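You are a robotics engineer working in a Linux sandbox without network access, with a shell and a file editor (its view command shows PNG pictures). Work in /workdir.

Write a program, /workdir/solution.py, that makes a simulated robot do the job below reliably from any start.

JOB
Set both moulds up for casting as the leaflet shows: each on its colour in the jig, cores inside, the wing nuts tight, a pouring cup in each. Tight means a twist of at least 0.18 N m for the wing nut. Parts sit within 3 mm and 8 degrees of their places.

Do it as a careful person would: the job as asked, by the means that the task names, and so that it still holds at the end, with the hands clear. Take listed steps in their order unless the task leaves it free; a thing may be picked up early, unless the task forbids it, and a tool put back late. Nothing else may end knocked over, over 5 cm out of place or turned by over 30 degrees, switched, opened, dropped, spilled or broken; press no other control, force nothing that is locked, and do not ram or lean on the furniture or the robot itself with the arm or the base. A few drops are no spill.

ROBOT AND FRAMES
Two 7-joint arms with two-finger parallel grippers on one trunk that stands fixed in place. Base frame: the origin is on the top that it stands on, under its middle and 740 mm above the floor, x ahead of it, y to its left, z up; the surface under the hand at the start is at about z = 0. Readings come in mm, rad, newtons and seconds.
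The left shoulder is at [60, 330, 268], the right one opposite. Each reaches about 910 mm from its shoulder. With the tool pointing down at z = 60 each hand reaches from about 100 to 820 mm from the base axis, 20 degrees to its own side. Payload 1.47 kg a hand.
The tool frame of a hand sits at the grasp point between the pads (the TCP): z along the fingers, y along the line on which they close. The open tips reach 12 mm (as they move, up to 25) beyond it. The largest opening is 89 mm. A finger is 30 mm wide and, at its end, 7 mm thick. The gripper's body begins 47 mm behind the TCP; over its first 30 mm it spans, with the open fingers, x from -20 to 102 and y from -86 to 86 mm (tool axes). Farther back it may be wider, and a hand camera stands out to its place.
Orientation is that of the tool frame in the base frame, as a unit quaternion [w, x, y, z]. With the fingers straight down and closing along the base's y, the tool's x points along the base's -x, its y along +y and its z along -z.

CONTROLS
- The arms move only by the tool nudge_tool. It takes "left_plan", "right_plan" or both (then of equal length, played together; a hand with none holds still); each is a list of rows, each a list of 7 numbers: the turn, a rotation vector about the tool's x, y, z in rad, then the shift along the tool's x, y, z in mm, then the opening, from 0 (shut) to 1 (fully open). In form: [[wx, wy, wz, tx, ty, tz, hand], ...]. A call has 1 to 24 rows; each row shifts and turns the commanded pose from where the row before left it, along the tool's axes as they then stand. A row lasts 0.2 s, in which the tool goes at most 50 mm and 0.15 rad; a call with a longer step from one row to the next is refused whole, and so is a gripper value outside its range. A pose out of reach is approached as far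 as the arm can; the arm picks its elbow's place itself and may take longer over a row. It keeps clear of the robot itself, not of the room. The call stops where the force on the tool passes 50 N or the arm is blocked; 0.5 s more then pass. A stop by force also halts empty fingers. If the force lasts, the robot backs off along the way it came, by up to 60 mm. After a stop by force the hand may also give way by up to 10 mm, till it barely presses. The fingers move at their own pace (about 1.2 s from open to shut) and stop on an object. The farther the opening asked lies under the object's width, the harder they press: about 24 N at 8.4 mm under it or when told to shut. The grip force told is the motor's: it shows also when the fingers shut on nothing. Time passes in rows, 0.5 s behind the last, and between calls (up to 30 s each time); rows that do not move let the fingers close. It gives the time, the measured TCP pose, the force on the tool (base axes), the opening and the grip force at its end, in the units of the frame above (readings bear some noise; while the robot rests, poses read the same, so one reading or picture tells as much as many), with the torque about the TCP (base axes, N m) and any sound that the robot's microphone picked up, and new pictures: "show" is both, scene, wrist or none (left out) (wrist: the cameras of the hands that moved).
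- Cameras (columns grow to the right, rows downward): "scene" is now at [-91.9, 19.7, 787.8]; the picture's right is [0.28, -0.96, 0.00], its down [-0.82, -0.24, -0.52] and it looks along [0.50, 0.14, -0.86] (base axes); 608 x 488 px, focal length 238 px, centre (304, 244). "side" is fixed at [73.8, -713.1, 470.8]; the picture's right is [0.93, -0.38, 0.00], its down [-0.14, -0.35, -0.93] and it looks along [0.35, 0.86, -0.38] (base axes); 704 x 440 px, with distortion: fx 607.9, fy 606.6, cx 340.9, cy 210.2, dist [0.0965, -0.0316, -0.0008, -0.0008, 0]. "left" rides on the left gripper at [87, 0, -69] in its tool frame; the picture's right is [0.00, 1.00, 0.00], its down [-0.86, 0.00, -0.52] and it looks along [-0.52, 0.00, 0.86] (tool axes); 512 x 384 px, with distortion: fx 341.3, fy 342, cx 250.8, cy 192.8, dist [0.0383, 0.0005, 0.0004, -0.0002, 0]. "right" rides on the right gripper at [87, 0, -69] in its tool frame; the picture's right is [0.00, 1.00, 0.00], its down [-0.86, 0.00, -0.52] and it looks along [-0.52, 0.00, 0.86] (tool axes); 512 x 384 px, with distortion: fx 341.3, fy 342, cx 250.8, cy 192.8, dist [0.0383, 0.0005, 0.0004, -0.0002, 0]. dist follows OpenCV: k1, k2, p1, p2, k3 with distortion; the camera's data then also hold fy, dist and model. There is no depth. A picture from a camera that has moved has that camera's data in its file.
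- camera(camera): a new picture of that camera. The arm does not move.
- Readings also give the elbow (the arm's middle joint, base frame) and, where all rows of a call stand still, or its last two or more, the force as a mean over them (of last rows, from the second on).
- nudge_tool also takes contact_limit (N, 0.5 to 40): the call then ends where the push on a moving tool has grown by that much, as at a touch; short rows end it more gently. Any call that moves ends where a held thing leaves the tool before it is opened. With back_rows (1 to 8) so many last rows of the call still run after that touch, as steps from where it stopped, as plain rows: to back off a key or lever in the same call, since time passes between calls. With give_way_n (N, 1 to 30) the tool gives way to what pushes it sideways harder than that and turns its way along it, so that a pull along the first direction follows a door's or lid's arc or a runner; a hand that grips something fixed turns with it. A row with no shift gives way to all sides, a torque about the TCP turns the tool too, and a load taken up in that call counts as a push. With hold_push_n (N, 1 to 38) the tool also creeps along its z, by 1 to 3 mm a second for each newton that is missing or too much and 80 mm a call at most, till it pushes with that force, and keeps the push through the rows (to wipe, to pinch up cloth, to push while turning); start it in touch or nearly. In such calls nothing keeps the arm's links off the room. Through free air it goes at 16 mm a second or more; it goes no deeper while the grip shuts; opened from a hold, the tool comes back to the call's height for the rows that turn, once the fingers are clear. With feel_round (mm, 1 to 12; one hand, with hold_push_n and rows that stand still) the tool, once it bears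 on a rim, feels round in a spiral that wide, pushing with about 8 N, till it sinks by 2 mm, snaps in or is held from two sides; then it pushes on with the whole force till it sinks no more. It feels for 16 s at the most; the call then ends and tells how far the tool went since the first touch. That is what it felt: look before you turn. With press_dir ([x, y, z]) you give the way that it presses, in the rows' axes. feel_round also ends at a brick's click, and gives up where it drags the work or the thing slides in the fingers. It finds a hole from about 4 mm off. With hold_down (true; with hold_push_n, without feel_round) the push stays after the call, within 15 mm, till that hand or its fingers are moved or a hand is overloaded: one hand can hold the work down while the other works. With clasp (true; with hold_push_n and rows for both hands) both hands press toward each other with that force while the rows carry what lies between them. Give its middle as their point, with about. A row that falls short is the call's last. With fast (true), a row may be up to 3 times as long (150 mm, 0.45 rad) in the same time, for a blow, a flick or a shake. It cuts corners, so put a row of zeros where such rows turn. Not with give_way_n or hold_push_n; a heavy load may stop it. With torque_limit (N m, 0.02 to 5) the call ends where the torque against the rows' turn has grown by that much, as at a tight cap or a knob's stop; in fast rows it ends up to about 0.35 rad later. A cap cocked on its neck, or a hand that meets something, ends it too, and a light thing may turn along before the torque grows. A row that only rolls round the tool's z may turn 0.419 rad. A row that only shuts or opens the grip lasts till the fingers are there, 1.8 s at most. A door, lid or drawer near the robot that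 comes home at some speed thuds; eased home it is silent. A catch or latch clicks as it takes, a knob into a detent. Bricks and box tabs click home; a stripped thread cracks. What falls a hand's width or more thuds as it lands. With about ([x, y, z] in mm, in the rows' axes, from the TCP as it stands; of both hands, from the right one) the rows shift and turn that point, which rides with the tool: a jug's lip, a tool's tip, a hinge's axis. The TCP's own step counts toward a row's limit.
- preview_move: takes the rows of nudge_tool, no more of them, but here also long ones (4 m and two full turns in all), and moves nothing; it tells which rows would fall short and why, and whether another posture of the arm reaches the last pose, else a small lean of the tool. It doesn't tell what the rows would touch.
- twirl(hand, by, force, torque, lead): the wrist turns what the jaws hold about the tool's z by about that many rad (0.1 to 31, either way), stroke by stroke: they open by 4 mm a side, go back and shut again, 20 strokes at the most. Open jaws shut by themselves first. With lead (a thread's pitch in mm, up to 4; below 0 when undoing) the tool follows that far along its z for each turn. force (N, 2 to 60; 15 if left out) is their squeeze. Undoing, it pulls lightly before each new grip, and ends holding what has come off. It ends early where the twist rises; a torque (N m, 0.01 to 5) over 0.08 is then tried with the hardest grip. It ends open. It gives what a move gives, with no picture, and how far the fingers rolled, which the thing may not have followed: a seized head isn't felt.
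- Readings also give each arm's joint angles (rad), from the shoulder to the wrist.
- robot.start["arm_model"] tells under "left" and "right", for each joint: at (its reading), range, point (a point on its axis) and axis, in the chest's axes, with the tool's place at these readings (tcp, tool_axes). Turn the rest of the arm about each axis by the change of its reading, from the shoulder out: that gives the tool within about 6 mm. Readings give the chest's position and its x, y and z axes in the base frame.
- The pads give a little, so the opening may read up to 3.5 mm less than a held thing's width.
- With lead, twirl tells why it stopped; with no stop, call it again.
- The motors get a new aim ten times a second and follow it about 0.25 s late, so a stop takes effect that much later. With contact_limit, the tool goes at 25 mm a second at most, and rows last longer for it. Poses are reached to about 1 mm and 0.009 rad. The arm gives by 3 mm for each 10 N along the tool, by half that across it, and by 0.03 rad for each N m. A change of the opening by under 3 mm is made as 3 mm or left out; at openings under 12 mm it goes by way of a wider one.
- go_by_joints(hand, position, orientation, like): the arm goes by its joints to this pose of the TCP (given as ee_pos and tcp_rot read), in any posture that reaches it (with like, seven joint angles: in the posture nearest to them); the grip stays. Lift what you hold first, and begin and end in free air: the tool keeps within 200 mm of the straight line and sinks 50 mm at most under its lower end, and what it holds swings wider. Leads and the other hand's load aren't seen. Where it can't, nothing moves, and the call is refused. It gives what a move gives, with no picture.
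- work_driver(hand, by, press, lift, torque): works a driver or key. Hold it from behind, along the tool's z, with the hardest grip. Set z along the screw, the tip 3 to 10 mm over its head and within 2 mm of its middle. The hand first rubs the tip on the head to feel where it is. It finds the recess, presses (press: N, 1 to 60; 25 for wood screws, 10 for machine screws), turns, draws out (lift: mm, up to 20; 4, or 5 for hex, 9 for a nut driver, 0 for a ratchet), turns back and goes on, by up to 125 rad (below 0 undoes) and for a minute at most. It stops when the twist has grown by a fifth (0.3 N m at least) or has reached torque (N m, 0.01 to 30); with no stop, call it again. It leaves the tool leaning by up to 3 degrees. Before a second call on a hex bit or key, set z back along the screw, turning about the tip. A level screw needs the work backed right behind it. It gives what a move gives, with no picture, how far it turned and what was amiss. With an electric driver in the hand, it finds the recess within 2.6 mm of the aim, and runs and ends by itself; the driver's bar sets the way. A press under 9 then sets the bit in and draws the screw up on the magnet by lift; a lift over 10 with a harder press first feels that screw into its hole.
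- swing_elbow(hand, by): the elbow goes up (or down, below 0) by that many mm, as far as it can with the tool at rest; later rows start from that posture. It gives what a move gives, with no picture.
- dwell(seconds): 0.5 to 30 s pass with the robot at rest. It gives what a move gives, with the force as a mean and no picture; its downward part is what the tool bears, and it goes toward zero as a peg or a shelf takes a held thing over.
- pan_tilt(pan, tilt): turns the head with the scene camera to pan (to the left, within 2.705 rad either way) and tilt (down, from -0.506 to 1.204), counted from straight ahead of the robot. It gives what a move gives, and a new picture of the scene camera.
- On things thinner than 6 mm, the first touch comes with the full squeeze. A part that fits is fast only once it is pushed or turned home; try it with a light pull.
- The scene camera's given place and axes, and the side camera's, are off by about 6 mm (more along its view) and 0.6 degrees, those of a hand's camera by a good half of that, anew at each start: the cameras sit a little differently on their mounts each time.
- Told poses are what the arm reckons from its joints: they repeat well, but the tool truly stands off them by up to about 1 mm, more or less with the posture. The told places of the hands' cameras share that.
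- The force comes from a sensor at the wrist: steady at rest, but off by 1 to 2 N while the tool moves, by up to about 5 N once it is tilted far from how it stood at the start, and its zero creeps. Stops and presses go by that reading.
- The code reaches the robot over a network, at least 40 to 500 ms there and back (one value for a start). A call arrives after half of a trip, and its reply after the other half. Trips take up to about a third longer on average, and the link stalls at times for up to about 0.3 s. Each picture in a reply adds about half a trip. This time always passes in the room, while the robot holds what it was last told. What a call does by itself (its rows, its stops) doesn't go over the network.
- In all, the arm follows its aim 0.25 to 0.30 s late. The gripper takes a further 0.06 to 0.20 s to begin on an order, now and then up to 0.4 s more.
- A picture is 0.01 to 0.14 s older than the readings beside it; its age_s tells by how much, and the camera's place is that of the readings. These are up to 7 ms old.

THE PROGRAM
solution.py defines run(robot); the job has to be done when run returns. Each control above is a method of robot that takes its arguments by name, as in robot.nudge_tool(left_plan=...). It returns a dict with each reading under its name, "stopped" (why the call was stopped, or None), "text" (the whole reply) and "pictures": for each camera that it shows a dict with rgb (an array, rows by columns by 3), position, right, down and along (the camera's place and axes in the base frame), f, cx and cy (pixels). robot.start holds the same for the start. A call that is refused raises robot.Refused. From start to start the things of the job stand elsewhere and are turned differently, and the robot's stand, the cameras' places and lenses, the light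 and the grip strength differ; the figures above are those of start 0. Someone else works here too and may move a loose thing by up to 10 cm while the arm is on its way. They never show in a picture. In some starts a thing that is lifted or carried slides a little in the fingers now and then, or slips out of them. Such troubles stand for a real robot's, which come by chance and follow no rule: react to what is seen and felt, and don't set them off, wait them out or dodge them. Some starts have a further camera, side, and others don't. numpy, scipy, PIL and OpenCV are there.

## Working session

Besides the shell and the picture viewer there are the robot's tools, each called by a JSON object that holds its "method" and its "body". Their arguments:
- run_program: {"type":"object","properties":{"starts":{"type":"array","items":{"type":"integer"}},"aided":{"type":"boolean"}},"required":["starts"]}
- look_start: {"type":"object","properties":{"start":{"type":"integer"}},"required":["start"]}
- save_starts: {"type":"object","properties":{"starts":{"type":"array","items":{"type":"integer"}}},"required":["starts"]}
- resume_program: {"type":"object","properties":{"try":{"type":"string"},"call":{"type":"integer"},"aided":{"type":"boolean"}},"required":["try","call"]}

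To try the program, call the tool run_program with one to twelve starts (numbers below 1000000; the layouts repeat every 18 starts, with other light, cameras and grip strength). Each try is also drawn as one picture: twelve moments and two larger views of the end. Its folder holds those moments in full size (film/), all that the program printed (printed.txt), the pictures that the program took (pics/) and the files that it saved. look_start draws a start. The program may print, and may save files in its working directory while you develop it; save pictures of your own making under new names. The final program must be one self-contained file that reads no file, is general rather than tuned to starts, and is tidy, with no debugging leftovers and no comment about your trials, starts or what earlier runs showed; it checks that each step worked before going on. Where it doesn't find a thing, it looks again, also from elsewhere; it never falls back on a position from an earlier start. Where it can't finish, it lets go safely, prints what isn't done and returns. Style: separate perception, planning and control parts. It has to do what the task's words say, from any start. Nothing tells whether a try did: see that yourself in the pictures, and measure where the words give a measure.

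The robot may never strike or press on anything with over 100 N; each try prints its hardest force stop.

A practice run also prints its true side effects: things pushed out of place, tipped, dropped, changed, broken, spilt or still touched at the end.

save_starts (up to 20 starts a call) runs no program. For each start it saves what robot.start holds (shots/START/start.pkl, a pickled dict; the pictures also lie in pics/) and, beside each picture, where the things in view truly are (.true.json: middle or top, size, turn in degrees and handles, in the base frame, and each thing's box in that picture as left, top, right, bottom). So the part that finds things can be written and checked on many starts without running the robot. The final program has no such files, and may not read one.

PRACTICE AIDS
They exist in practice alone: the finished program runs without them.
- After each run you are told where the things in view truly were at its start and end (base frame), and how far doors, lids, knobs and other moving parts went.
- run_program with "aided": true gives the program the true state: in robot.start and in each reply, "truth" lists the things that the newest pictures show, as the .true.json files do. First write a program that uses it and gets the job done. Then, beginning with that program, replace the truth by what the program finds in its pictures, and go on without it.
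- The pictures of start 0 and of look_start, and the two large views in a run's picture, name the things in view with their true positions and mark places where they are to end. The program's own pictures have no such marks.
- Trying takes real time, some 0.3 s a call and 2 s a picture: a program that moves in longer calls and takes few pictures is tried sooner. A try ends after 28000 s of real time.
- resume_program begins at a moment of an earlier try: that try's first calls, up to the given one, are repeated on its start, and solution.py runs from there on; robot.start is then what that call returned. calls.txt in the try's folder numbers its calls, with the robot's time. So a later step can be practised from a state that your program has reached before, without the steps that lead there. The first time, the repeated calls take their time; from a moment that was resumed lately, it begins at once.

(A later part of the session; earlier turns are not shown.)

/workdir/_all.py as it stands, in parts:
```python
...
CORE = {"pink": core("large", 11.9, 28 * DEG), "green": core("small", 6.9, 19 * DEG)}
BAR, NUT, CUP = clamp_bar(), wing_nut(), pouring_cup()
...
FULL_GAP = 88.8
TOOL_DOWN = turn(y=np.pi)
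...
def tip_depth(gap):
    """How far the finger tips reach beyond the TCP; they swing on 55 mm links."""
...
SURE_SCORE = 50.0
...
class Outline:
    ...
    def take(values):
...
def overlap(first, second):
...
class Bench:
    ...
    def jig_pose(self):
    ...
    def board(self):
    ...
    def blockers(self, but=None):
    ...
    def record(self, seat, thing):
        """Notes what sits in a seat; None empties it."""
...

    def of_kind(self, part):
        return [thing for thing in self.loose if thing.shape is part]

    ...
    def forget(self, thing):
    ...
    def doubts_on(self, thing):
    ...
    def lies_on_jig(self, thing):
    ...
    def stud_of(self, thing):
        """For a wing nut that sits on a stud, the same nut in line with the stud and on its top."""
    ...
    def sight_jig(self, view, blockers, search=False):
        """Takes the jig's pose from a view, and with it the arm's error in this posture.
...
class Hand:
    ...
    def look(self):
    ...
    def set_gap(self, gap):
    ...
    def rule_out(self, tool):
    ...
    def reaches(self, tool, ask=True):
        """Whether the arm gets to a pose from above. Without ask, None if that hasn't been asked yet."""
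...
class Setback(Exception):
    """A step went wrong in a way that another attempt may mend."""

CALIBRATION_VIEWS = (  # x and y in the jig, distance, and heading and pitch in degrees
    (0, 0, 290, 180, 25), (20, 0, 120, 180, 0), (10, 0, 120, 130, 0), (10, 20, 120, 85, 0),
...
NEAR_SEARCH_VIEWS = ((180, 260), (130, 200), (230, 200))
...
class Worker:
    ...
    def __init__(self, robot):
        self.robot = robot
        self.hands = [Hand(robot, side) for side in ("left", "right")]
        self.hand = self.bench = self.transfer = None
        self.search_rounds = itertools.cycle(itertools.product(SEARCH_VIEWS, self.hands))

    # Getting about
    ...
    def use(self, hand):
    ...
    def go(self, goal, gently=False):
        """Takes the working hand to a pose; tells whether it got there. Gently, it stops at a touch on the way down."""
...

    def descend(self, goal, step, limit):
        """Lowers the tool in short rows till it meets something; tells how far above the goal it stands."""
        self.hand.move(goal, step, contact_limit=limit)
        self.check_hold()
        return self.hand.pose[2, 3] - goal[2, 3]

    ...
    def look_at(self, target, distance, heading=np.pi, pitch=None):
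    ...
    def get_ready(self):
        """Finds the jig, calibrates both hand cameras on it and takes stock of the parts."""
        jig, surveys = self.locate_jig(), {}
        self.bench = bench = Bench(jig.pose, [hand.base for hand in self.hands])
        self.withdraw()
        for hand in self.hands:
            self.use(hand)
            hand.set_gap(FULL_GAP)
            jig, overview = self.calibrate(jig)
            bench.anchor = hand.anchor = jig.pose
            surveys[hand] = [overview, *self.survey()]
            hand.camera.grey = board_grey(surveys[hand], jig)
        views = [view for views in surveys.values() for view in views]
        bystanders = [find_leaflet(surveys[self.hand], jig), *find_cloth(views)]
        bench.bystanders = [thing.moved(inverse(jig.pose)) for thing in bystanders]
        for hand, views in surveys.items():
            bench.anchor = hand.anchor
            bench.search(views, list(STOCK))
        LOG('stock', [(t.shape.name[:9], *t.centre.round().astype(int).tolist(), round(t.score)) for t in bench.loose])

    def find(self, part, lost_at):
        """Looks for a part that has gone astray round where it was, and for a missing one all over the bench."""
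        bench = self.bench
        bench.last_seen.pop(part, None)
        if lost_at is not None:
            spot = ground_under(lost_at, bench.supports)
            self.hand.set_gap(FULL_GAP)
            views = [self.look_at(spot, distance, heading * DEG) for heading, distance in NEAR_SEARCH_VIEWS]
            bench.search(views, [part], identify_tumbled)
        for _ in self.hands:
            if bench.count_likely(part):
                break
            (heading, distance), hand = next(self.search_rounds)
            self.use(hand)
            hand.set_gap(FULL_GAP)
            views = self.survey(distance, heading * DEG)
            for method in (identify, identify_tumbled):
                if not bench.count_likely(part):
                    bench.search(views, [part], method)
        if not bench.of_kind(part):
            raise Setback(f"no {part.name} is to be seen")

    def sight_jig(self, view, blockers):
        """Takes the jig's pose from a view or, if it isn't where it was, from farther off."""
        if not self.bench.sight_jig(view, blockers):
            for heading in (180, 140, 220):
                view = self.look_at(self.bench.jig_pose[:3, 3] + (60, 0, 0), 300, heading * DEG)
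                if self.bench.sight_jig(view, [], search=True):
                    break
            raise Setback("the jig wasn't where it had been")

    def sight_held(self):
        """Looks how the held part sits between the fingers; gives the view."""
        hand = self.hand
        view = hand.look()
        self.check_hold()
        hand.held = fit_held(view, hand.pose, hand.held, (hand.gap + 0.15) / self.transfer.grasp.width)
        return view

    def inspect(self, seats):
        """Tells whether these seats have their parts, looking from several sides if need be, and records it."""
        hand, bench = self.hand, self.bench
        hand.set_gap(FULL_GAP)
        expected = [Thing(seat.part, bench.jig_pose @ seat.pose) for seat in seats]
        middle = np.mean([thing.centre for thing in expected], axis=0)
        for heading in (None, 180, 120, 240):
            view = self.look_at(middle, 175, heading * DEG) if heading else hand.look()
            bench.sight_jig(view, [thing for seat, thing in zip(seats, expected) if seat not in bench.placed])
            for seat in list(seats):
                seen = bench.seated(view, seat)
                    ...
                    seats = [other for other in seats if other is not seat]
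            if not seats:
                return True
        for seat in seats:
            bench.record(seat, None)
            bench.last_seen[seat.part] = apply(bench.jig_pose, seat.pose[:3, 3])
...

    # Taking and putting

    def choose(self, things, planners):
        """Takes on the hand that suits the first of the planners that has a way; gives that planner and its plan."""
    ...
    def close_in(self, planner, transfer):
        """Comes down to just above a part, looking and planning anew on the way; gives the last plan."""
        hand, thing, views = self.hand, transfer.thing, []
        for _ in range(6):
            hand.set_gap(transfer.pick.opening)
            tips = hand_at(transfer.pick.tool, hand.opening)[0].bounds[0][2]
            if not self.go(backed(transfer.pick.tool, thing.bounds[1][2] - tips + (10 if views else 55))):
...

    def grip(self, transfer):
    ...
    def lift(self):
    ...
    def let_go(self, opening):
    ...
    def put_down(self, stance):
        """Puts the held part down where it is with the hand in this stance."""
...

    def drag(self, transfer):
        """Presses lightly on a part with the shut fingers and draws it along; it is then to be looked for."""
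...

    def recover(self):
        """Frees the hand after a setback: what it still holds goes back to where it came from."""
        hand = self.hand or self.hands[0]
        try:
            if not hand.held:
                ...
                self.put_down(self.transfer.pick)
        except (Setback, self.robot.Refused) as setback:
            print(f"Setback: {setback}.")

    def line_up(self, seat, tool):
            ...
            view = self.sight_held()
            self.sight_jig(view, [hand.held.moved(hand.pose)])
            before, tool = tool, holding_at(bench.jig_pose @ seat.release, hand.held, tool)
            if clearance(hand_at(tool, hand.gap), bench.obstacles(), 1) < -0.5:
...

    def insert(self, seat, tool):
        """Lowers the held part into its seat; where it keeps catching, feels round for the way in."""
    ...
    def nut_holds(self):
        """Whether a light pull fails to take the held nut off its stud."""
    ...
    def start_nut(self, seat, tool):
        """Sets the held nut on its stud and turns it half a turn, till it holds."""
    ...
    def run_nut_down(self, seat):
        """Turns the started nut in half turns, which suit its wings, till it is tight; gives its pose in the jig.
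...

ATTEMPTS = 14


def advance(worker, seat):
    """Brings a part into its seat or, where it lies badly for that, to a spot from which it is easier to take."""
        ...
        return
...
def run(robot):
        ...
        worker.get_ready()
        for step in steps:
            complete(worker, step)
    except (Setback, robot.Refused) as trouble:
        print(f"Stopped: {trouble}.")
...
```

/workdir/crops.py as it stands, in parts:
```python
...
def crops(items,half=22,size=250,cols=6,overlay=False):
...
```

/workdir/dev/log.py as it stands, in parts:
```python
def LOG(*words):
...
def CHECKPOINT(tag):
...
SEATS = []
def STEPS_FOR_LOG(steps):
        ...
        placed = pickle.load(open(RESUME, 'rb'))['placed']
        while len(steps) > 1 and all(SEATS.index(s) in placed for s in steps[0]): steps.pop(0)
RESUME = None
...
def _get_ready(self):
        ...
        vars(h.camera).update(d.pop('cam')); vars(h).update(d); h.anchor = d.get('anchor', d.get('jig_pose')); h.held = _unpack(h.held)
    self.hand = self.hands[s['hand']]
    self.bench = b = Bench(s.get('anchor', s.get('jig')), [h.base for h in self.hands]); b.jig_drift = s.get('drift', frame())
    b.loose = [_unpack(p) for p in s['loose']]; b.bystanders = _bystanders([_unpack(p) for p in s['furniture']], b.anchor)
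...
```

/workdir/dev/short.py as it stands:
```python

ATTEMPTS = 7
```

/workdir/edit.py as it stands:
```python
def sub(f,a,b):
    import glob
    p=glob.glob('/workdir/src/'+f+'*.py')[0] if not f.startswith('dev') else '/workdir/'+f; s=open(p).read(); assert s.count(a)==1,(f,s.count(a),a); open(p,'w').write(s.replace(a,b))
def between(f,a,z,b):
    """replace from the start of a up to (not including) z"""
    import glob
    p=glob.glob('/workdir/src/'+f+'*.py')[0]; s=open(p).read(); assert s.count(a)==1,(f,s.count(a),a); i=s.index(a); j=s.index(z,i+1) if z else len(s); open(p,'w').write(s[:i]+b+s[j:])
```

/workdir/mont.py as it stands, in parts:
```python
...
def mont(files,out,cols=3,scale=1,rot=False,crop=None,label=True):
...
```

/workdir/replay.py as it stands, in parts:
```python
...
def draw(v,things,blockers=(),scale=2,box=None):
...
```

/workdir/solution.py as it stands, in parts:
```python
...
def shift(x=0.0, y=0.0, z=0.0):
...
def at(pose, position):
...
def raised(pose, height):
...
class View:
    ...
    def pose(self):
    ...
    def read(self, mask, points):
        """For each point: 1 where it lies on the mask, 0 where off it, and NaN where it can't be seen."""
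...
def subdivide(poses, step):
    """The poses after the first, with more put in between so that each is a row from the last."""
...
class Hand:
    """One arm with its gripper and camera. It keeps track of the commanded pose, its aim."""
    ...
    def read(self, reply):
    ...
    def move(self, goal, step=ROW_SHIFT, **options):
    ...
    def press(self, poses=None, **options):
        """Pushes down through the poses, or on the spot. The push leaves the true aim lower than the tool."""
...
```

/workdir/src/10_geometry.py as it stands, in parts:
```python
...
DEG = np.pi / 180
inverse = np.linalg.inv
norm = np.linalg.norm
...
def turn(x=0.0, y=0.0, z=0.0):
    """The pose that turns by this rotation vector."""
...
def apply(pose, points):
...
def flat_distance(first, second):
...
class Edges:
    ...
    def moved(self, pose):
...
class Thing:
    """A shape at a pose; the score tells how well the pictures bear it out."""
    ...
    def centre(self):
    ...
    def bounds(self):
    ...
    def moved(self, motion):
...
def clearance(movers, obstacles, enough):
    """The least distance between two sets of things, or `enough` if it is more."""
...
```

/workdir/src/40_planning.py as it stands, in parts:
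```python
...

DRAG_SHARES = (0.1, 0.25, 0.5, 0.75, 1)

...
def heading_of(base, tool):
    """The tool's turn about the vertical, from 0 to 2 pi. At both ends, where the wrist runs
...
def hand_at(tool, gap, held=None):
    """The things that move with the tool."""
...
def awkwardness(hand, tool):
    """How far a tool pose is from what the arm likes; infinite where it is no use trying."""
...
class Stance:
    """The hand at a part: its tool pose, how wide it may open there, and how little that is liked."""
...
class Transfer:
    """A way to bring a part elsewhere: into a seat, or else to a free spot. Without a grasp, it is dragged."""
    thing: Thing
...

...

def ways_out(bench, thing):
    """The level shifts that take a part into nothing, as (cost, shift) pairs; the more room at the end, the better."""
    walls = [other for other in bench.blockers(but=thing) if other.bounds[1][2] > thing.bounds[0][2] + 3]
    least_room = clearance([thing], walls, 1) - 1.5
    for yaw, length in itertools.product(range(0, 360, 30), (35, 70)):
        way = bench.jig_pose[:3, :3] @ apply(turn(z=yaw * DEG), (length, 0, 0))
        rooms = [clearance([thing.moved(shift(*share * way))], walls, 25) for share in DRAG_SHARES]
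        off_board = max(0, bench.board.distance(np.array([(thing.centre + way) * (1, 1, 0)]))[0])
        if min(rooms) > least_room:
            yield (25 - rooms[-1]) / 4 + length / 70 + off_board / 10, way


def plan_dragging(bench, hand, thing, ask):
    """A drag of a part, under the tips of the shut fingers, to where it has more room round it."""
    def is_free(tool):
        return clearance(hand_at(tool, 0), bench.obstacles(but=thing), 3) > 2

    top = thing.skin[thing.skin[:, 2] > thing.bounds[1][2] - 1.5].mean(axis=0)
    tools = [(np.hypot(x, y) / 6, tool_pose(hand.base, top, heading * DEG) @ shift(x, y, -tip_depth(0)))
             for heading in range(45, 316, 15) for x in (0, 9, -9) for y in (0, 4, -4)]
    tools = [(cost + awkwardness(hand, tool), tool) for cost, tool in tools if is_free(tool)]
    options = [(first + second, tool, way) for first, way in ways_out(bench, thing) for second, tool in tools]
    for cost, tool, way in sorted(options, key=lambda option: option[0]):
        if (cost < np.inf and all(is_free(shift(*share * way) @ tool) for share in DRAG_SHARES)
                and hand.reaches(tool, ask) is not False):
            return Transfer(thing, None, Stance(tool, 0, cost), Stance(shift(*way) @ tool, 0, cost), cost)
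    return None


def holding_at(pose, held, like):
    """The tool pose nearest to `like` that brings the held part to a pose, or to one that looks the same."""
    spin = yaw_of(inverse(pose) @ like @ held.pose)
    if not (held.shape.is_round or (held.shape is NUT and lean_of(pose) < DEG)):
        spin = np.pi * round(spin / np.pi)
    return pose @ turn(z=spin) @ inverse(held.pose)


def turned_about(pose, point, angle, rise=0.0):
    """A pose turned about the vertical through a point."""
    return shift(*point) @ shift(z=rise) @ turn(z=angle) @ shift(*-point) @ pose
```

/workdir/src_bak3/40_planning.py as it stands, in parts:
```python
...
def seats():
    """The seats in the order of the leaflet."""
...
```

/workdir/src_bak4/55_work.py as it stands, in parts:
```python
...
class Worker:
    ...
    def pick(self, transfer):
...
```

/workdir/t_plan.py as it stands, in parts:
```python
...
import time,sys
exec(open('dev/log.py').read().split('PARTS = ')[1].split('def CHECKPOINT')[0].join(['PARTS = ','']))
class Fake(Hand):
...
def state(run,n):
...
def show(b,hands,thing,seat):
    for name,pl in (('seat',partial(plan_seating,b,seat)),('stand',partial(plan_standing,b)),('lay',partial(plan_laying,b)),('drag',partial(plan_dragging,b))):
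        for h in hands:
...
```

```bash
cd /workdir; ./lg 032 170 | grep -v 'jig \|seated' | head -30; ./lg 033 170 | head -50; ./lg 034 170 | grep -v 'jig \|seated' | head -14
```

```text
== 032_start45
@741 t=1278 SEAT pouring cup
  found [('pouring c', 362, 105, 34, 69, 203), ('pouring c', 397, -290, 12, 40, 49), ('pouring c', 271, -346, 69, 123, 13), ('pouring c', 316, 131, 57, 63, 8), ('pouring 
  confirm pouring cup [361.97 105.58  33.74] moved [-0.42  0.1   0.01] lean 70 ratio 0.8 col 0.68 140
  drag left [362.89  88.17  79.47] [30.42 17.32 -0.02] 180
  dragged [31.   17.94 -8.88] [ 0.2 -0.1 -0.3] None
@771 t=1356 SEAT pouring cup
  found [('pouring c', 363, 105, 34, 71, 410), ('pouring c', 414, 320, 16, 45, 29), ('pouring c', 220, 9, 73, 122, 29), ('pouring c', 404, 332, -1, 76, 12), ('pouring c',
  confirm pouring cup [362.29 105.56  33.75] moved [-0.24  0.24  0.02] lean 70 ratio 0.82 col 0.78 159
  drag left [364.53  90.12  79.48] [30.42 17.32 -0.02] 195
  dragged [31.04 17.47 -9.05] [ 0.1 -0.8  0.1] None
@790 t=1416 SEAT pouring cup
  found [('pouring c', 364, 106, 34, 71, 403), ('pouring c', 320, -66, 112, 66, 21), ('pouring c', 397, 322, 11, 32, 20), ('pouring c', 221, 286, 13, 107, 2)]
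  confirm pouring cup [363.47 105.69  33.73] moved [-0.48  0.13  0.  ] lean 70 ratio 0.92 col 0.95 147
SETBACK the pouring cup has to be taken in another way
@808 t=1491 SEAT pouring cup
  confirm pouring cup [364.   105.74  33.74] moved [0.53 0.05 0.01] lean 70 ratio 0.8 col 0.74 140
  drag left [361.91  95.95  79.46] [30.42 17.32 -0.02] 164
  dragged [ 30.46  17.62 -10.13] [ 0.4 -0.8  0. ] None
@817 t=1537 SEAT pouring cup
  found [('pouring c', 362, 106, 34, 70, 406), ('pouring c', 327, -73, 108, 82, 27), ('pouring c', 399, 319, 14, 42, 19), ('pouring c', 330, -44, 143, 72, 12), ('pouring 
  confirm pouring cup [361.7  106.31  33.76] moved [-0.49 -0.03  0.03] lean 69 ratio 0.9 col 0.89 180
  drag left [364.52  93.18  79.49] [30.42 17.32 -0.02] 209
  dragged [30.8  17.31 -8.56] [ 0.2 -0.7  0.2] None
@836 t=1596 SEAT pouring cup
  found [('pouring c', 364, 106, 34, 71, 402), ('pouring c', 414, 321, 16, 48, 20), ('pouring c', 406, 330, 2, 72, 10), ('pouring c', 252, 265, 58, 115, 1)]
  confirm pouring cup [363.86 105.71  33.74] moved [-0.38  0.19  0.01] lean 70 ratio 0.92 col 0.97 154
  confirm pouring cup [363.94 105.78  33.76] moved [0.08 0.06 0.03] lean 70 ratio 0.82 col 0.97 322
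  pick left [376.93 109.05  50.76] pitch 100 w 32 open 39.0 41.0 head 100 180 cost 13.3 7.9 0.3
  gripped 29.2 err [ 0.31  0.35 -0.91] [ 2.5 -0.2  0.6]
== 033_start49
@361 t=624 SEAT clamp bar
  jig [ 0.08 -0.21 -0.32] 0.55
  seated [-7.04  1.53 -0.13] [0.24 2.02 0.63] -0.02 0.02
  jig [-0.47 -0.26 -1.13] 0.59
  seated [-1.91 10.9   1.08] [ 2.29 -0.47 -0.13] 0.03 0.02
  jig [-0.48 -0.28 -0.64] 0.58
  seated [ 2.9  -0.09 -0.43] [-0.16 -0.11 -0.21] 0.02 0.03
  jig [-0.48  0.05 -0.72] 0.6
  seated [ 3.26  9.02 -0.03] [-0.06  0.54  0.29] 0.02 0.02
  found [('clamp bar', 404, 115, 13, 0, 1240)]
  confirm clamp bar [404.   115.21  14.01] moved [ 0.34 -0.18  0.01] lean 0 ratio 0.83 col 0.97 881
  drag left [403.98 116.46  43.28] [ 17.66 -30.22  -0.07] 180
  dragged [ 1.29 -2.56  0.05] [-0.6 -0.2  0.7] stopped in row 3 (left hand): the force on the tool changed by as much as was asked; the commanded pose now lies on the row
@391 t=702 SEAT clamp bar
  found [('clamp bar', 403, 115, 13, 0, 1230)]
  confirm clamp bar [403.72 115.1   14.09] moved [0.7  0.57 0.09] lean 0 ratio 0.83 col 0.96 777
  drag left [403.7  116.34  43.35] [ 30.4  -17.34  -0.05] 165
  dragged [ 0.17 -0.17 -0.2 ] [-0.2 -0.1 -0.1] stopped in row 2 (left hand): the force on the tool changed by as much as was asked; the commanded pose now lies on the row
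@410 t=763 SEAT clamp bar
  found [('clamp bar', 403, 114, 13, 1, 1371)]
  confirm clamp bar [403.73 115.25  13.99] moved [ 0.62  0.83 -0.01] lean 0 ratio 0.83 col 0.97 900
  drag left [403.71 116.49  43.26] [ 30.4  -17.34  -0.05] 195
  dragged [ 7.58 -4.16  0.23] [-0.1  0.  -0.2] stopped in row 4 (left hand): the force on the tool changed by as much as was asked; the commanded pose now lies on the row
@429 t=824 SEAT clamp bar
  found [('clamp bar', 403, 114, 13, 2, 1350)]
  confirm clamp bar [403.84 114.86  13.96] moved [ 0.86  0.52 -0.04] lean 0 ratio 0.8 col 0.97 607
  drag left [403.82 116.11  43.23] [ 30.4  -17.34  -0.05] 150
  dragged [ -0.11   0.01 -10.  ] [-0.1  0.  -0.3] None
@447 t=887 SEAT clamp bar
  found [('clamp bar', 456, 102, 14, 1, 1241)]
  confirm clamp bar [456.11 101.6   14.02] moved [ 0.3  -0.07  0.02] lean 0 ratio 0.77 col 0.98 505
  confirm clamp bar [456.07 101.51  14.05] moved [-0.04 -0.08  0.03] lean 0 ratio 0.76 col 0.98 1012
  pick left [456.07 101.52  33.71] pitch 0 w 46 open 64 55.0 head 119 130 cost 0.6 0.4 0.9
  gripped 45.9 err [-0.08 -0.32 -0.08] [-0.5  0.4  1.1]
  held [ 0.07  0.05 -0.1 ] [-0.01  0.   -0.33] ratio 0.74 428 [428, 429, 254, 429, 247]
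  jig [ 0.4   0.08 -0.44] 0.32
  jig [  -7.62 -101.58   -0.71] 0.04
  jig [63.9  96.   -0.73] 0.09
  jig [-70.56 -91.43  -0.78] 0.08
SETBACK the jig wasn't where it had been
  held [-0.03 -0.13  0.03] [ 0.02 -0.1  -0.08] ratio 0.74 432 [432, 263, 432, 274, 432]
  put down [456.45 101.55  14.34] 0 True
@490 t=990 SEAT clamp bar
  confirm clamp bar [456.47 101.51  14.11] moved [ 0.02 -0.06  0.11] lean 0 ratio 0.76 col 0.98 493
  confirm clamp bar [456.53 101.48  14.09] moved [ 0.06 -0.03 -0.02] lean 0 ratio 0.76 col 0.97 1001
  pick left [456.51 101.43  33.75] pitch 0 w 46 open 64 55.0 head 119 130 cost 0.6 0.4 0.9
  gripped 45.9 err [-0.48  0.24 -0.23] [-0.7  0.6  1.3]
  held [-0.03 -0.1  -0.1 ] [ 0.1  -0.08 -0.4 ] ratio 0.73 431 [431, 249, 431, 431, 431]
  jig [ 0.49  0.03 -0.32] 0.29
== 034_start46
@139 t=258 SEAT lower pink mould half
  found [('lower pin', 328, -31, 53, 55, 464)]
  confirm lower pink mould half [326.27 -30.62  51.85] moved [-1.38  0.87  0.13] lean 55 ratio 0.66 col 1.0 254
  confirm lower pink mould half [326.01 -31.    51.96] moved [-0.26 -0.38  0.11] lean 55 ratio 0.72 col 1.0 572
  pick left [322.49 -24.47  60.04] pitch -10 w 84 open 88.8 88.8 head 177 168 cost 2.0 1.3 0.5
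  gripped 80.8 err [-0.14 -0.1  -0.16] [-1.9  0.9  0.9]
  held [ 0.25  0.04 -0.07] [-0.24  0.01 -0.16] ratio 0.75 563 [563, 563, 563, 75, 563]
  put down [344.62 240.55  21.63] 0 True
@186 t=367 SEAT lower pink mould half
  confirm lower pink mould half [344.64 240.62  21.53] moved [0.   0.05 0.03] lean 0 ratio 0.78 col 0.99 426
  confirm lower pink mould half [344.53 240.37  21.69] moved [-0.11 -0.25  0.16] lean 0 ratio 0.77 col 0.99 866
  pick left [344.54 240.36  41.57] pitch 0 w 48 open 66 57.0 head 258 233 cost 0.2 0.5 1.4
  gripped 46.4 err [-0.02 -0.42 -0.44] [-1.   0.3  1.2]
```

```bash
cd /workdir; grep -n -B1 'jig \[' runs/033_start49/log.txt | sed -n '1,40p' | grep -v '^--' | paste - - | cut -c1-90 | head -12; cat > t_y.py <<'EOF'
from crops import *
import sys
ims=[]
for n in map(int,sys.argv[2:]):
    v,b,held,d=look(sys.argv[1],n)
    ims.append(draw(v,[Thing(b.assembly,b.jig_pose)],[held.moved(v.tool)] if held else [],scale=1))
mont(ims,'m1.png',cols=3)
EOF
```

```text
2-  look072	3:  jig [ 0.08 -0.21 -0.32] 0.55
5-  look073	6:  jig [-0.47 -0.26 -1.13] 0.59
8-  look074	9:  jig [-0.48 -0.28 -0.64] 0.58
11-  look075	12:  jig [-0.48  0.05 -0.72] 0.6
61-  held [ 0.07  0.05 -0.1 ] [-0.01  0.   -0.33] ratio 0.74 428 [428, 429, 254, 429, 247]
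63-  look098	64:  jig [  -7.62 -101.58   -0.71] 0.04
65-  look099	66:  jig [63.9  96.   -0.73] 0.09
67-  look100	68:  jig [-70.56 -91.43  -0.78] 0.08
81-  held [-0.03 -0.1  -0.1 ] [ 0.1  -0.08 -0.4 ] ratio 0.73 431 [431, 249, 431, 431, 431]
83-  look105	84:  jig [  -8.78 -100.03   -0.75] 0.04
85-  look106	86:  jig [60.54 94.06 -0.84] 0.05
87-  look107	88:  jig [-68.07 -91.91  -0.77] 0.08
```

```bash
cd /workdir; rm -f m1.png; python t_y.py 033_start49 72 74 97 98 99 100
```

```text
(no output)
```

View /workdir/m1.png

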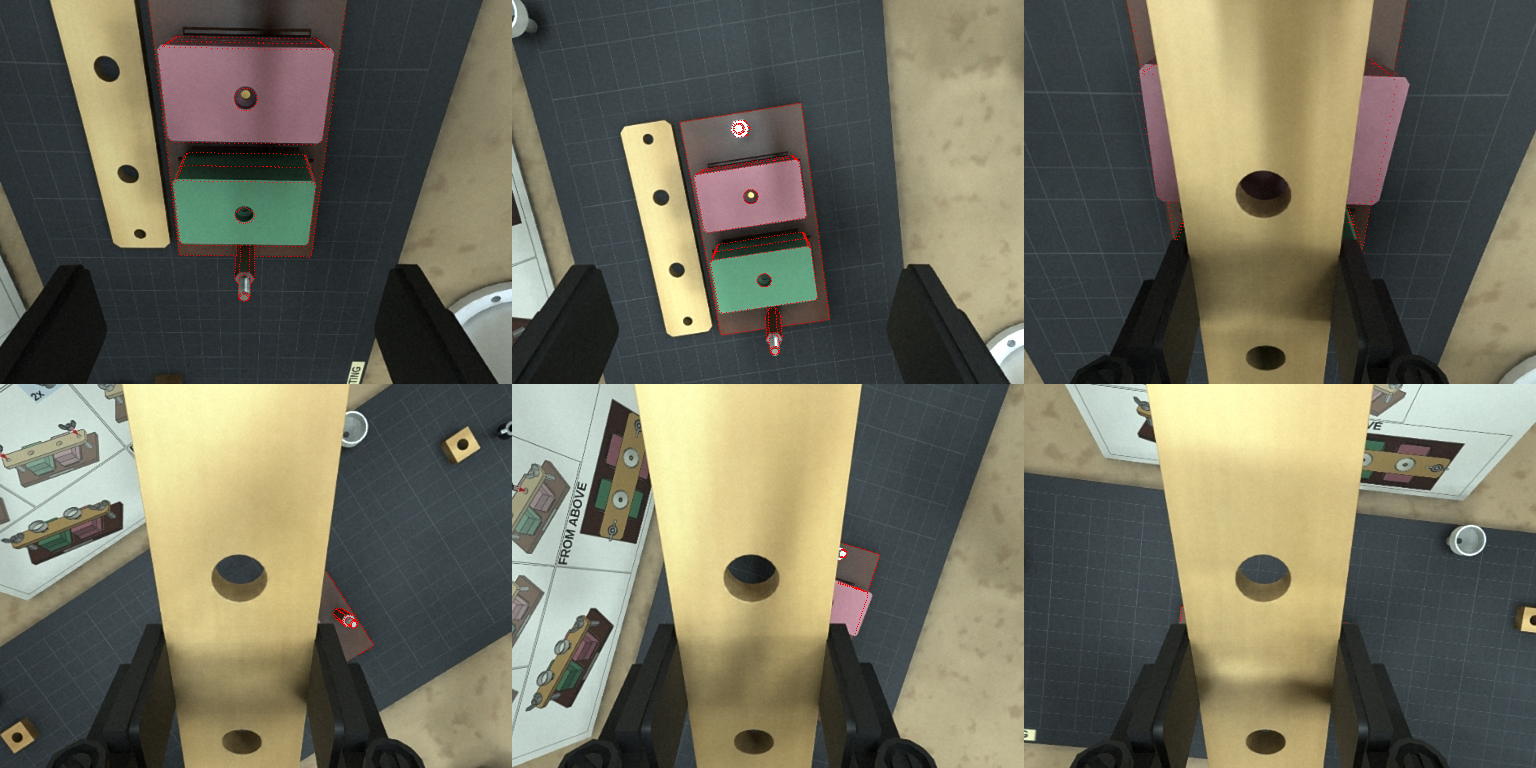

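```bash
cd /workdir; sed -n '14,60p' runs/033_start49/log.txt | cut -c1-24 | tr '\n' ' '; rm -f m1.png; python - <<'EOF'
from crops import *
crops([('033_start49',n,(360,100,40)) for n in (78,80,82,84,86,88,90,91,92,93,94,95)],half=110,size=256,cols=6)
EOF
grep -n '' runs/033_start49/calls.txt | sed -n '425,450p' | cut -c1-150
```

```text
  look076   look077   look078   found [('clamp bar', 4   look079   confirm clamp bar [404   drag left [403.98 116.   dragged [ 1.29 -2.56   @391 t=702 SEAT clamp ba   look080   look081   look082   found [('clamp bar', 4   look083   confirm clamp bar [403   drag left [403.7  116.   dragged [ 0.17 -0.17 - @410 t=763 SEAT clamp ba   look084   look085   look086   found [('clamp bar', 4   look087   confirm clamp bar [403   drag left [403.71 116.   dragged [ 7.58 -4.16   @429 t=824 SEAT clamp ba   look088   look089   look090   found [('clamp bar', 4   look091   confirm clamp bar [403   drag left [403.82 116.   dragged [ -0.11   0.01 @447 t=887 SEAT clamp ba   look092   look093   look094   found [('clamp bar', 4   look095   confirm clamp bar [456   look096   confirm clamp bar [456   pick left [456.07 101.   gripped 45.9 err [-0.0   look097 425:425 815.6 s nudge_tool
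426:426 818.8 s nudge_tool
427:427 821.6 s nudge_tool
428:428 823.0 s nudge_tool
429:429 824.5 s nudge_tool
430:430 826.5 s nudge_tool
431:431 828.6 s nudge_tool
432:432 829.5 s nudge_tool
433:433 830.4 s nudge_tool
434:434 833.0 s nudge_tool
435:435 833.9 s nudge_tool
436:436 834.8 s nudge_tool
437:437 838.5 s nudge_tool
438:438 839.4 s nudge_tool
439:439 840.3 s nudge_tool
440:440 870.5 s preview_move
441:441 872.6 s nudge_tool
442:442 875.9 s nudge_tool
443:443 876.7 s nudge_tool
444:444 877.6 s nudge_tool
445:445 880.8 s nudge_tool
446:446 885.3 s nudge_tool
447:447 887.0 s nudge_tool
448:448 889.2 s nudge_tool
449:449 891.3 s nudge_tool
450:450 892.2 s nudge_tool
```

View /workdir/m1.png

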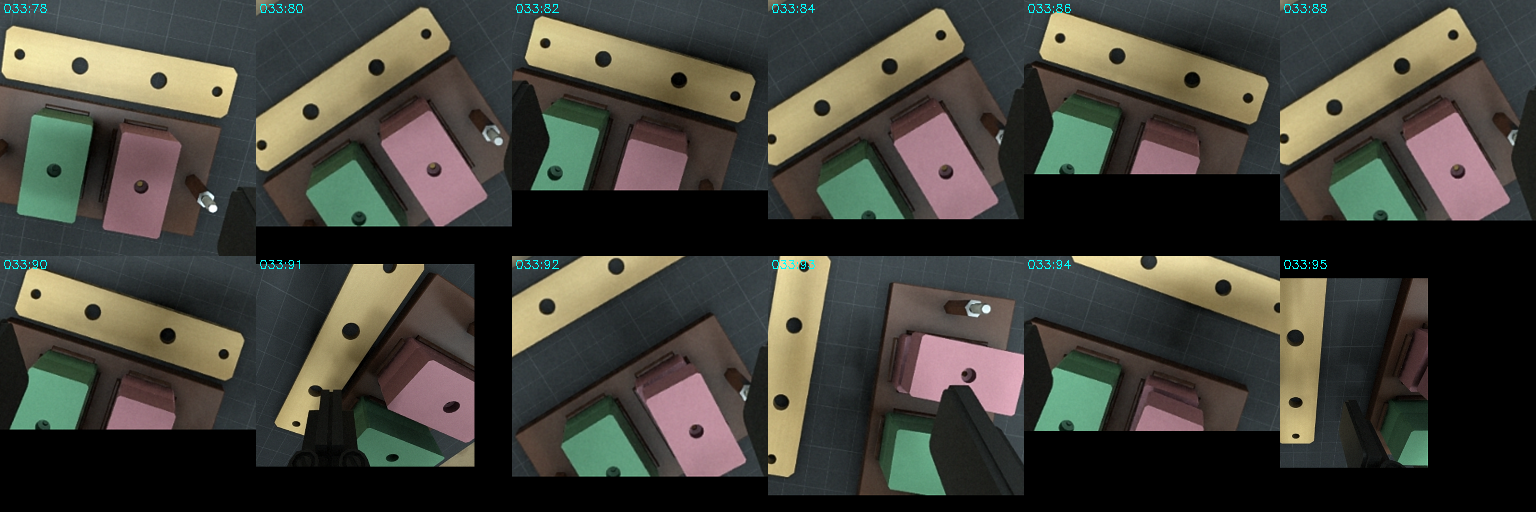

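```bash
cd /workdir; cat > dev/probe.py <<'EOF'

def run(robot):
    robot.start.setdefault('arm_model', {s: {'point': [(60, y, 0)]} for s, y in (('left', 330), ('right', -330))})
    hand = Hand(robot, 'left'); hand.opening = 0
    def tell(tag):
        r = robot.camera(camera='scene')
        print(tag, hand.pose[:3, 3].round(1), hand.force, bool(hand.stopped), [(t['name'][:9], t.get('middle')) for t in r['truth'] if t['name'][:9] in ('clamp bar', 'upper pin')])
    tell('start')
    tool = at(hand.aim, (403.8, 116.1, 43.2))
    for h in (40, 25, 8):
        hand.move(raised(tool, h), 8, contact_limit=8); tell(h)
    hand.move(raised(tool, -10), 1, contact_limit=3); tell('touch')
    for push in (4, 10):
        hand.press(hold_push_n=push); tell('pressed')
        hand.press(subdivide([hand.aim, shift(x=15) @ hand.aim], 2), hold_push_n=push); tell(f'drag {push}')
EOF
python build.py probe; sed -i '/^ *\(if .*: \)\?LOG(/d' solution.py; python -c "compile(open('/workdir/solution.py').read(),'s','exec')"
```

```text
(no output)
```

{"method": "resume_program", "body": {"try": "033_start49", "call": 444, "aided": true}}

```text
start 49: the program ran to its end; ended at 894 s after 17 calls; force stops 0; side effects: mould board is still touched; picture: runs/035_start49/film.png
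truly, at the start (base frame, mm): lower green mould half middle [279.0, 319.0, 22.0], turned 94.0 degrees; upper green mould half middle [285.0, 385.0, 19.0], turned -90.0 degrees; small brass core middle [430.0, 230.0, 19.0], turned -72.0 degrees; small brass core middle [356.0, 311.0, 19.0], turned -137.0 degrees; lower pink mould half middle [269.0, -35.0, 22.0], turned -100.0 degrees; upper pink mould half middle [285.0, -145.0, 19.0], turned -90.0 degrees; large brass core middle [279.0, -276.0, 19.0], turned -92.0 degrees; clamp bar middle [482.0, 99.0, 14.0], turned -87.0 degrees; pouring cup middle [458.0, 434.0, 30.0], turned -96.0 degrees; pouring cup middle [485.0, -81.0, 30.0], turned -114.0 degrees; wing nut middle [233.0, 475.0, 20.0], turned 47.0 degrees; wing nut middle [390.0, -238.0, 20.0], turned -102.0 degrees; casting leaflet middle [630.0, 120.0, 133.0], turned -90.0 degrees; black project board middle [345.0, 120.0, 11.0], turned -90.0 degrees; casting jig middle [320.0, 120.0, 44.0], turned -90.0 degrees
truly, at the end (base frame, mm): lower green mould half middle [320.0, 156.0, 36.0], turned 90.0 degrees; upper green mould half middle [321.0, 155.0, 53.0], turned -90.0 degrees; small brass core middle [340.0, 155.0, 45.0], turned -92.0 degrees; small brass core middle [302.0, 155.0, 45.0], turned 177.0 degrees; lower pink mould half middle [320.0, 84.0, 36.0], turned -90.0 degrees; upper pink mould half middle [320.0, 84.0, 53.0], turned -90.0 degrees; large brass core middle [321.0, 84.0, 45.0], turned -24.0 degrees; clamp bar middle [471.0, 102.0, 14.0], turned -93.0 degrees; pouring cup middle [458.0, 434.0, 30.0], turned -96.0 degrees; pouring cup middle [485.0, -81.0, 30.0], turned -114.0 degrees; wing nut middle [390.0, -238.0, 20.0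], turned -103.0 degrees; black project board middle [345.0, 120.0, 11.0], turned -90.0 degrees; casting jig middle [320.0, 120.0, 44.0], turned -90.0 degrees; casting leaflet middle [630.0, 120.0, 133.0], turned -90.0 degrees
start [403.3 113.9  99.8] [ 0.2  0.1 -0.4] False [('upper pin', None), ('clamp bar', None)]
40 [403.8 116.7  82.2] [-0.1 -0.1 -0.4] False [('upper pin', None), ('clamp bar', None)]
25 [404.3 116.2  67.1] [ 0.   0.2 -0.4] False [('upper pin', None), ('clamp bar', None)]
8 [403.7 116.2  49.9] [ 0.1 -0.2 -0.4] False [('upper pin', None), ('clamp bar', None)]
touch [404.1 116.4  33.6] [ 0.  -0.2 -0.4] True [('upper pin', None), ('clamp bar', None)]
pressed [404.  116.4  33.5] [-2.   1.1  6.1] False [('upper pin', None), ('clamp bar', None)]
drag 4 [418.1 116.3  33.5] [-4.4  1.6  5.6] False [('upper pin', None), ('clamp bar', None)]
pressed [418.2 116.3  33.5] [-6.9  1.8 11.4] False [('upper pin', None), ('clamp bar', None)]
drag 10 [433.5 116.5  33.5] [-5.6  0.7  8. ] False [('upper pin', None), ('clamp bar', None)]
```

```bash
cd /workdir; cat > /tmp/e4.py <<'EOF'
from edit import *
between('40','def ways_out','def holding_at','''def ways_out(bench, thing):
    """The level shifts that take a part into nothing, as (cost, shift) pairs; the more room at the end, the better."""
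    walls = [other for other in bench.blockers(but=thing) if other.bounds[1][2] > thing.bounds[0][2] + 3]
    least_room = clearance([thing], walls, 1) - 1.5
    for yaw, length in itertools.product(range(0, 360, 30), (35, 70, 1.3 * thing.shape.radius)):
        way = bench.jig_pose[:3, :3] @ apply(turn(z=yaw * DEG), (length, 0, 0))
        end = thing.moved(shift(*way))
        if all(clearance([thing.moved(shift(*share * way))], walls, 1) > least_room for share in PUSH_SHARES):
            room = min(wall.distance(end.centre[None])[0] for wall in walls) - min(thing.shape.radius, 25)
            off_board = max(0, bench.board.distance(end.centre[None] * (1, 1, 0))[0])
            yield max(0, 25 - room) / 3 + length / 70 + off_board / 10, way


def tools_behind(thing, way):
    """Tool poses with the shut fingers just behind a part, as (cost, pose) pairs; the lower, the better."""
    facing = shift(*thing.centre[:2]) @ turn(z=np.arctan2(way[1], way[0]))
    x, y, z = apply(inverse(facing), thing.skin).T
    for quarter, aside, height in itertools.product(range(4), (0, 9, -9), np.arange(z.min() + 3, z.max() - 3, 4)):
        thickness = 7 if z.max() < height + 8 else 13.5
        along, across = (thickness, 15) if quarter % 2 else (15, thickness)
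        met = (np.abs(y - aside) < across + 1) & (z > height - 1)
        if met.any():
            spot = facing @ shift(x[met].min() - along - 2.5, aside, height + tip_depth(0))
            yield (height - z.min() + abs(aside)) / 8, spot @ turn(z=quarter * 90 * DEG) @ TOOL_DOWN


def plan_pushing(bench, hand, thing, ask):
    """A push with the shut fingers that takes a part to where it has more room round it."""
    obstacles = bench.obstacles(but=thing)
    options = [(first + second + awkwardness(hand, tool), tool, way)
               for first, way in ways_out(bench, thing) for second, tool in tools_behind(thing, way)]
    for cost, tool, way in sorted(options, key=lambda option: option[0]):
        passed = [tool, raised(tool, 15), raised(tool, 35), *(shift(*share * way) @ tool for share in PUSH_SHARES)]
        if (cost < np.inf and all(clearance(hand_at(pose, 0), obstacles, 2) > 1.5 for pose in passed)
                and hand.reaches(tool, ask) is not False):
            return Transfer(thing, None, Stance(tool, 0, cost), Stance(passed[-1], 0, cost), cost)
    return None


''')
sub('40','DRAG_SHARES = (0.1, 0.25, 0.5, 0.75, 1)','PUSH_SHARES = (0.1, 0.25, 0.5, 0.75, 1)')
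sub('40','Without a grasp, it is dragged.','Without a grasp, it is pushed.')
between('55','    def drag(self','    def recover(self','''    def push(self, transfer):
        """Pushes a part along with the shut fingers; it is then to be looked for."""
        hand, bench, thing, start = self.hand, self.bench, transfer.thing, transfer.pick.tool
        LOG('  push', hand.side, start[:3, 3], transfer.place.tool[:3, 3] - start[:3, 3], round(heading_of(hand.base, start) / DEG))
        if self.go(at(start, (*start[:2, 3], hand.aim[2, 3]))) and self.descend(start, 3, 4) < 3:
            hand.move(transfer.place.tool, 5, contact_limit=5)
        LOG('  pushed', hand.pose[:3, 3] - start[:3, 3], hand.force, hand.stopped)
        hand.rule_out(start)
        bench.forget(thing)
        bench.doubted = [old for old in bench.doubted if not overlap(old, thing)]
        bench.last_seen[thing.shape] = thing.centre + hand.pose[:3, 3] - start[:3, 3]
        hand.move(raised(hand.aim, 60), 10)

''')
sub('55','''    def descend(self''','''    def open_to(self, gap):
        """Sets the working hand's opening, rising first till the fingers have room for that."""
        hand, obstacles = self.hand, self.bench.obstacles()
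        for tool in [raised(hand.aim, height) for height in range(0, 121, 15)]:
            if all(clearance(hand_at(tool, each), obstacles, 6) > 5 for each in np.linspace(hand.gap, gap, 4)):
                break
        if tool[2, 3] > hand.aim[2, 3]:
            hand.move(tool)
        hand.set_gap(gap)

    def descend(self''')
sub('55','            self.hand.set_gap(FULL_GAP)\n            views = [','            self.open_to(FULL_GAP)\n            views = [')
sub('55','''            self.use(hand)
            hand.set_gap(FULL_GAP)
            views = self.survey''','''            self.use(hand)
            self.open_to(FULL_GAP)
            views = self.survey''')
sub('55','''        for _ in range(6):
            hand.set_gap(transfer.pick.opening)
''','''        for _ in range(6):
            self.open_to(transfer.pick.opening)
''')
between('55','    def sight_jig(self, view, blockers):','    def sight_held','')
sub('55','''        hand.set_gap(FULL_GAP)
        expected = [''','''        if not seats:
            return True
        self.open_to(FULL_GAP)
        expected = [''')
sub('55','''    # Taking and putting
''','''    def review(self):
        """Finds the jig again, wherever it is now, and tells whether the parts on show are still in their seats."""
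        bench = self.bench
        self.open_to(FULL_GAP)
        for heading, distance in NEAR_SEARCH_VIEWS:
            view = self.look_at(bench.jig_pose[:3, 3], distance + 40, heading * DEG)
            if bench.sight_jig(view, []) or bench.sight_jig(view, [], search=True):
                self.needs_review = False
                return self.inspect(bench.on_show())
        raise Setback("the jig isn't to be seen")

    # Taking and putting
''')
sub('55','''            self.sight_jig(view, [hand.held.moved(hand.pose)])
''','''            if not bench.sight_jig(view, [hand.held.moved(hand.pose)]):
                raise Setback("the jig doesn't look as it should")
''')
sub('55','''        self.hand = self.bench = self.transfer = None
''','''        self.hand = self.bench = self.transfer = None
        self.needs_review = False
''')
sub('55','''        hand = self.hand or self.hands[0]
        try:''','''        hand, self.needs_review = self.hand or self.hands[0], True
        try:''')
sub('38','''    def of_kind(self''','''    def on_show(self):
        """The filled seats whose parts are neither covered nor screwed down."""
        lids = [thing for thing in self.placed.values() if thing.shape not in CORE.values()]
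        return [seat for seat, thing in self.placed.items() if seat.part is not NUT
                and clearance([thing], [lid for lid in lids if lid.centre[2] > thing.centre[2] + 2], 3) > 2]

    def of_kind(self''')
between('60','def advance','def run(','''def planners_for(bench, seat, thing):
    """The ways of moving a part towards its seat, the most wanted first.
    What has fallen on the jig is taken off first, so that the jig can be looked over."""
    seating = partial(plan_seating, bench, seat)
    standing, laying, pushing = (partial(plan, bench) for plan in (plan_standing, plan_laying, plan_pushing))
    if bench.stud_of(thing):
        return [seating]
    planners = [standing, seating, laying] if bench.lies_on_jig(thing) else [seating, standing, laying]
    return [pushing, *planners] if bench.doubts_on(thing) > 2 else [*planners, pushing]


def advance(worker, seat):
    """Brings a part into its seat or, where it lies badly for that, to a spot from which it is easier to take."""
    bench = worker.bench
    place, lost_at = apply(bench.jig_pose, seat.pose[:3, 3]), bench.last_seen.get(seat.part)
    if seat.part is not NUT and lost_at is not None and flat_distance(lost_at, place) < 40 and worker.inspect([seat]):
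        return
    worker.find(seat.part, lost_at)
    if worker.needs_review and not any(map(bench.lies_on_jig, bench.loose)) and not worker.review():
        return
    things = sorted(bench.of_kind(seat.part), key=lambda thing: (thing.score < SURE_SCORE, norm(thing.centre - place)))
    things = list(filter(bench.lies_on_jig, things)) or things
    transfer = worker.close_in(*worker.choose(things, planners_for(bench, seat, things[0])))
    if not transfer.grasp:
        worker.push(transfer)
        return
    worker.grip(transfer)
    if transfer.seat and seat.part is NUT:
        if not (bench.stud_of(transfer.thing) and worker.nut_holds()):
            worker.lift()
            worker.start_nut(seat, transfer.place.tool)
        bench.record(seat, Thing(NUT, worker.run_nut_down(seat)))
    elif transfer.seat:
        worker.lift()
        worker.insert(seat, transfer.place.tool)
        worker.let_go(transfer.place.opening)
        if not worker.inspect([seat]):
            raise Setback(f"the {seat.part.name} doesn't sit in its place")
    else:
        worker.lift()
        worker.put_down(transfer.place)


def complete(worker, seats):
    """Fills these seats in their order, and at the end looks again at the parts on show."""
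    bench, attempts = worker.bench, Counter()
    while True:
        seat = next((seat for seat in seats if seat not in bench.placed), None)
        CHECKPOINT('SEAT ' + (seat.part.name if seat else 'review'))
        attempts[seat] += 1
        if attempts[seat] > ATTEMPTS:
            raise Setback("one step keeps going wrong")
        try:
            if seat:
                advance(worker, seat)
            elif worker.inspect(bench.on_show()):
                return
        except (Setback, worker.robot.Refused, *MISFITS) as setback:
            LOG('SETBACK', setback if isinstance(setback, Setback) else __import__('traceback').format_exc())
            print(f"Setback: {setback}.")
            worker.recover()


''')
sub('60','''        for step in steps:
            complete(worker, step)
    except (Setback, robot.Refused) as trouble:''','''        for seats in itertools.accumulate(steps):
            complete(worker, seats)
    except (Setback, robot.Refused, *MISFITS) as trouble:''')
sub('60','ATTEMPTS = 14','ATTEMPTS = 20')
sub('55','''CALIBRATION_VIEWS = (''','''MISFITS = (ValueError, IndexError, cv2.error)  # what a fit raises where a picture shows too little
CALIBRATION_VIEWS = (''')
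sub('55','except (Setback, self.robot.Refused) as setback','except (Setback, self.robot.Refused, *MISFITS) as setback')
sub('dev/log.py','''        while len(steps) > 1 and all(SEATS.index(s) in placed for s in steps[0]): steps.pop(0)''','''        while len(steps) > 1 and all(SEATS.index(s) in placed for s in steps[0]): steps[:2] = [steps[0] + steps[1]]''')
sub('dev/log.py','''    self.hand = self.hands[s['hand']]
''','''    self.hand = self.hands[s['hand']]; self.needs_review = bool(s.get('last'))
''')
sub('dev/short.py','7','9')
EOF
PYTHONPATH=. python /tmp/e4.py; sed -i 's/plan_dragging/plan_pushing/' t_plan.py; cat > t_y.py <<'EOF'
from t_plan import *
for run,n,part in (('031_start45',761,CUP),('031_start49',381,BAR)):
    b,hands=state(run,n); print([s.part.name for s in b.on_show()])
    thing=[t for t in b.loose+b.doubted if t.shape is part and t.centre[2]<40][-1]; b.forget(thing)
    print(thing.centre,[(round(c,1),w[:2].round()) for c,w in sorted(ways_out(b,thing),key=lambda x:x[0])][:12])
    for h in hands:
        t0=time.time(); t=plan_pushing(b,h,thing,False); print(round(time.time()-t0,1),t and (t.cost,t.pick.tool[:3,3],t.place.tool[:3,3],heading_of(h.base,t.pick.tool)/DEG))
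EOF
python t_y.py | sed 's/np.float64//g; s/array//g'; grep -h -A3 'pick.*w 46 ' runs/02[2-9]*/log.txt runs/03[0-4]*/log.txt >/dev/null; for f in runs/02[2-9]*/log.txt runs/03[0-4]*/log.txt; do awk '/pick.*w 46 /{p=1} p&&/  jig /{printf "%s ",$NF; p=0}' $f; done
```

```text
['pouring cup']
[362.32 105.49  33.82] [((0.5), ([30., 17.])), ((0.7), ([29., 17.])), (1.0, ([ 0., 70.])), ((1.0), ([35., 60.])), ((1.0), ([61., 35.])), ((1.0), ([70., -0.])), ((1.0), ([ 60., -35.])), ((2.0), ([35., -0.])), ((2.3), ([34., -0.])), ((3.3), ([-35.,  61.])), ((4.1), ([18., 30.])), ((4.5), ([17., 29.]))]
1.0 ((5.152619621616214), ([389.66,  75.68,  49.08]), ([355.02, 136.51,  49.15]), (247.31140496098928))
0.9 ((5.647697941094504), ([389.66,  75.68,  49.08]), ([355.02, 136.51,  49.15]), (158.7599726137114))
['upper green mould half', 'upper pink mould half']
[403.22 115.28  14.  ] [((0.5), ([ 30., -17.])), ((0.5), ([35.,  0.])), ((0.5), ([30., 18.])), ((1.0), ([ 35., -60.])), ((1.0), ([ 61., -35.])), ((1.0), ([70.,  0.])), ((1.0), ([60., 35.])), ((1.0), ([35., 61.])), ((1.1), ([ 18., -30.])), ((1.1), ([17., 30.])), ((2.0), ([ 68., 119.])), ((6.3), ([   1., -137.]))]
0.3 ((6.738310950744522), ([402.66, 228.89,  36.28]), ([403.34,  91.55,  36.03]), (196.72241335169107))
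0.3 ((7.502267399122237), ([403.78,   1.67,  36.28]), ([403.61,  36.67,  36.34]), (136.3094352309082))
0.61 0.52 0.56 0.57 0.57 0.62 0.55 0.63 0.51 0.57 0.53 0.58 0.32 0.29 0.3 0.55 
```

```bash
cd /workdir; python build.py log short resume=031_start45:741 resume=031_start49:361
```

```text
(no output)
```

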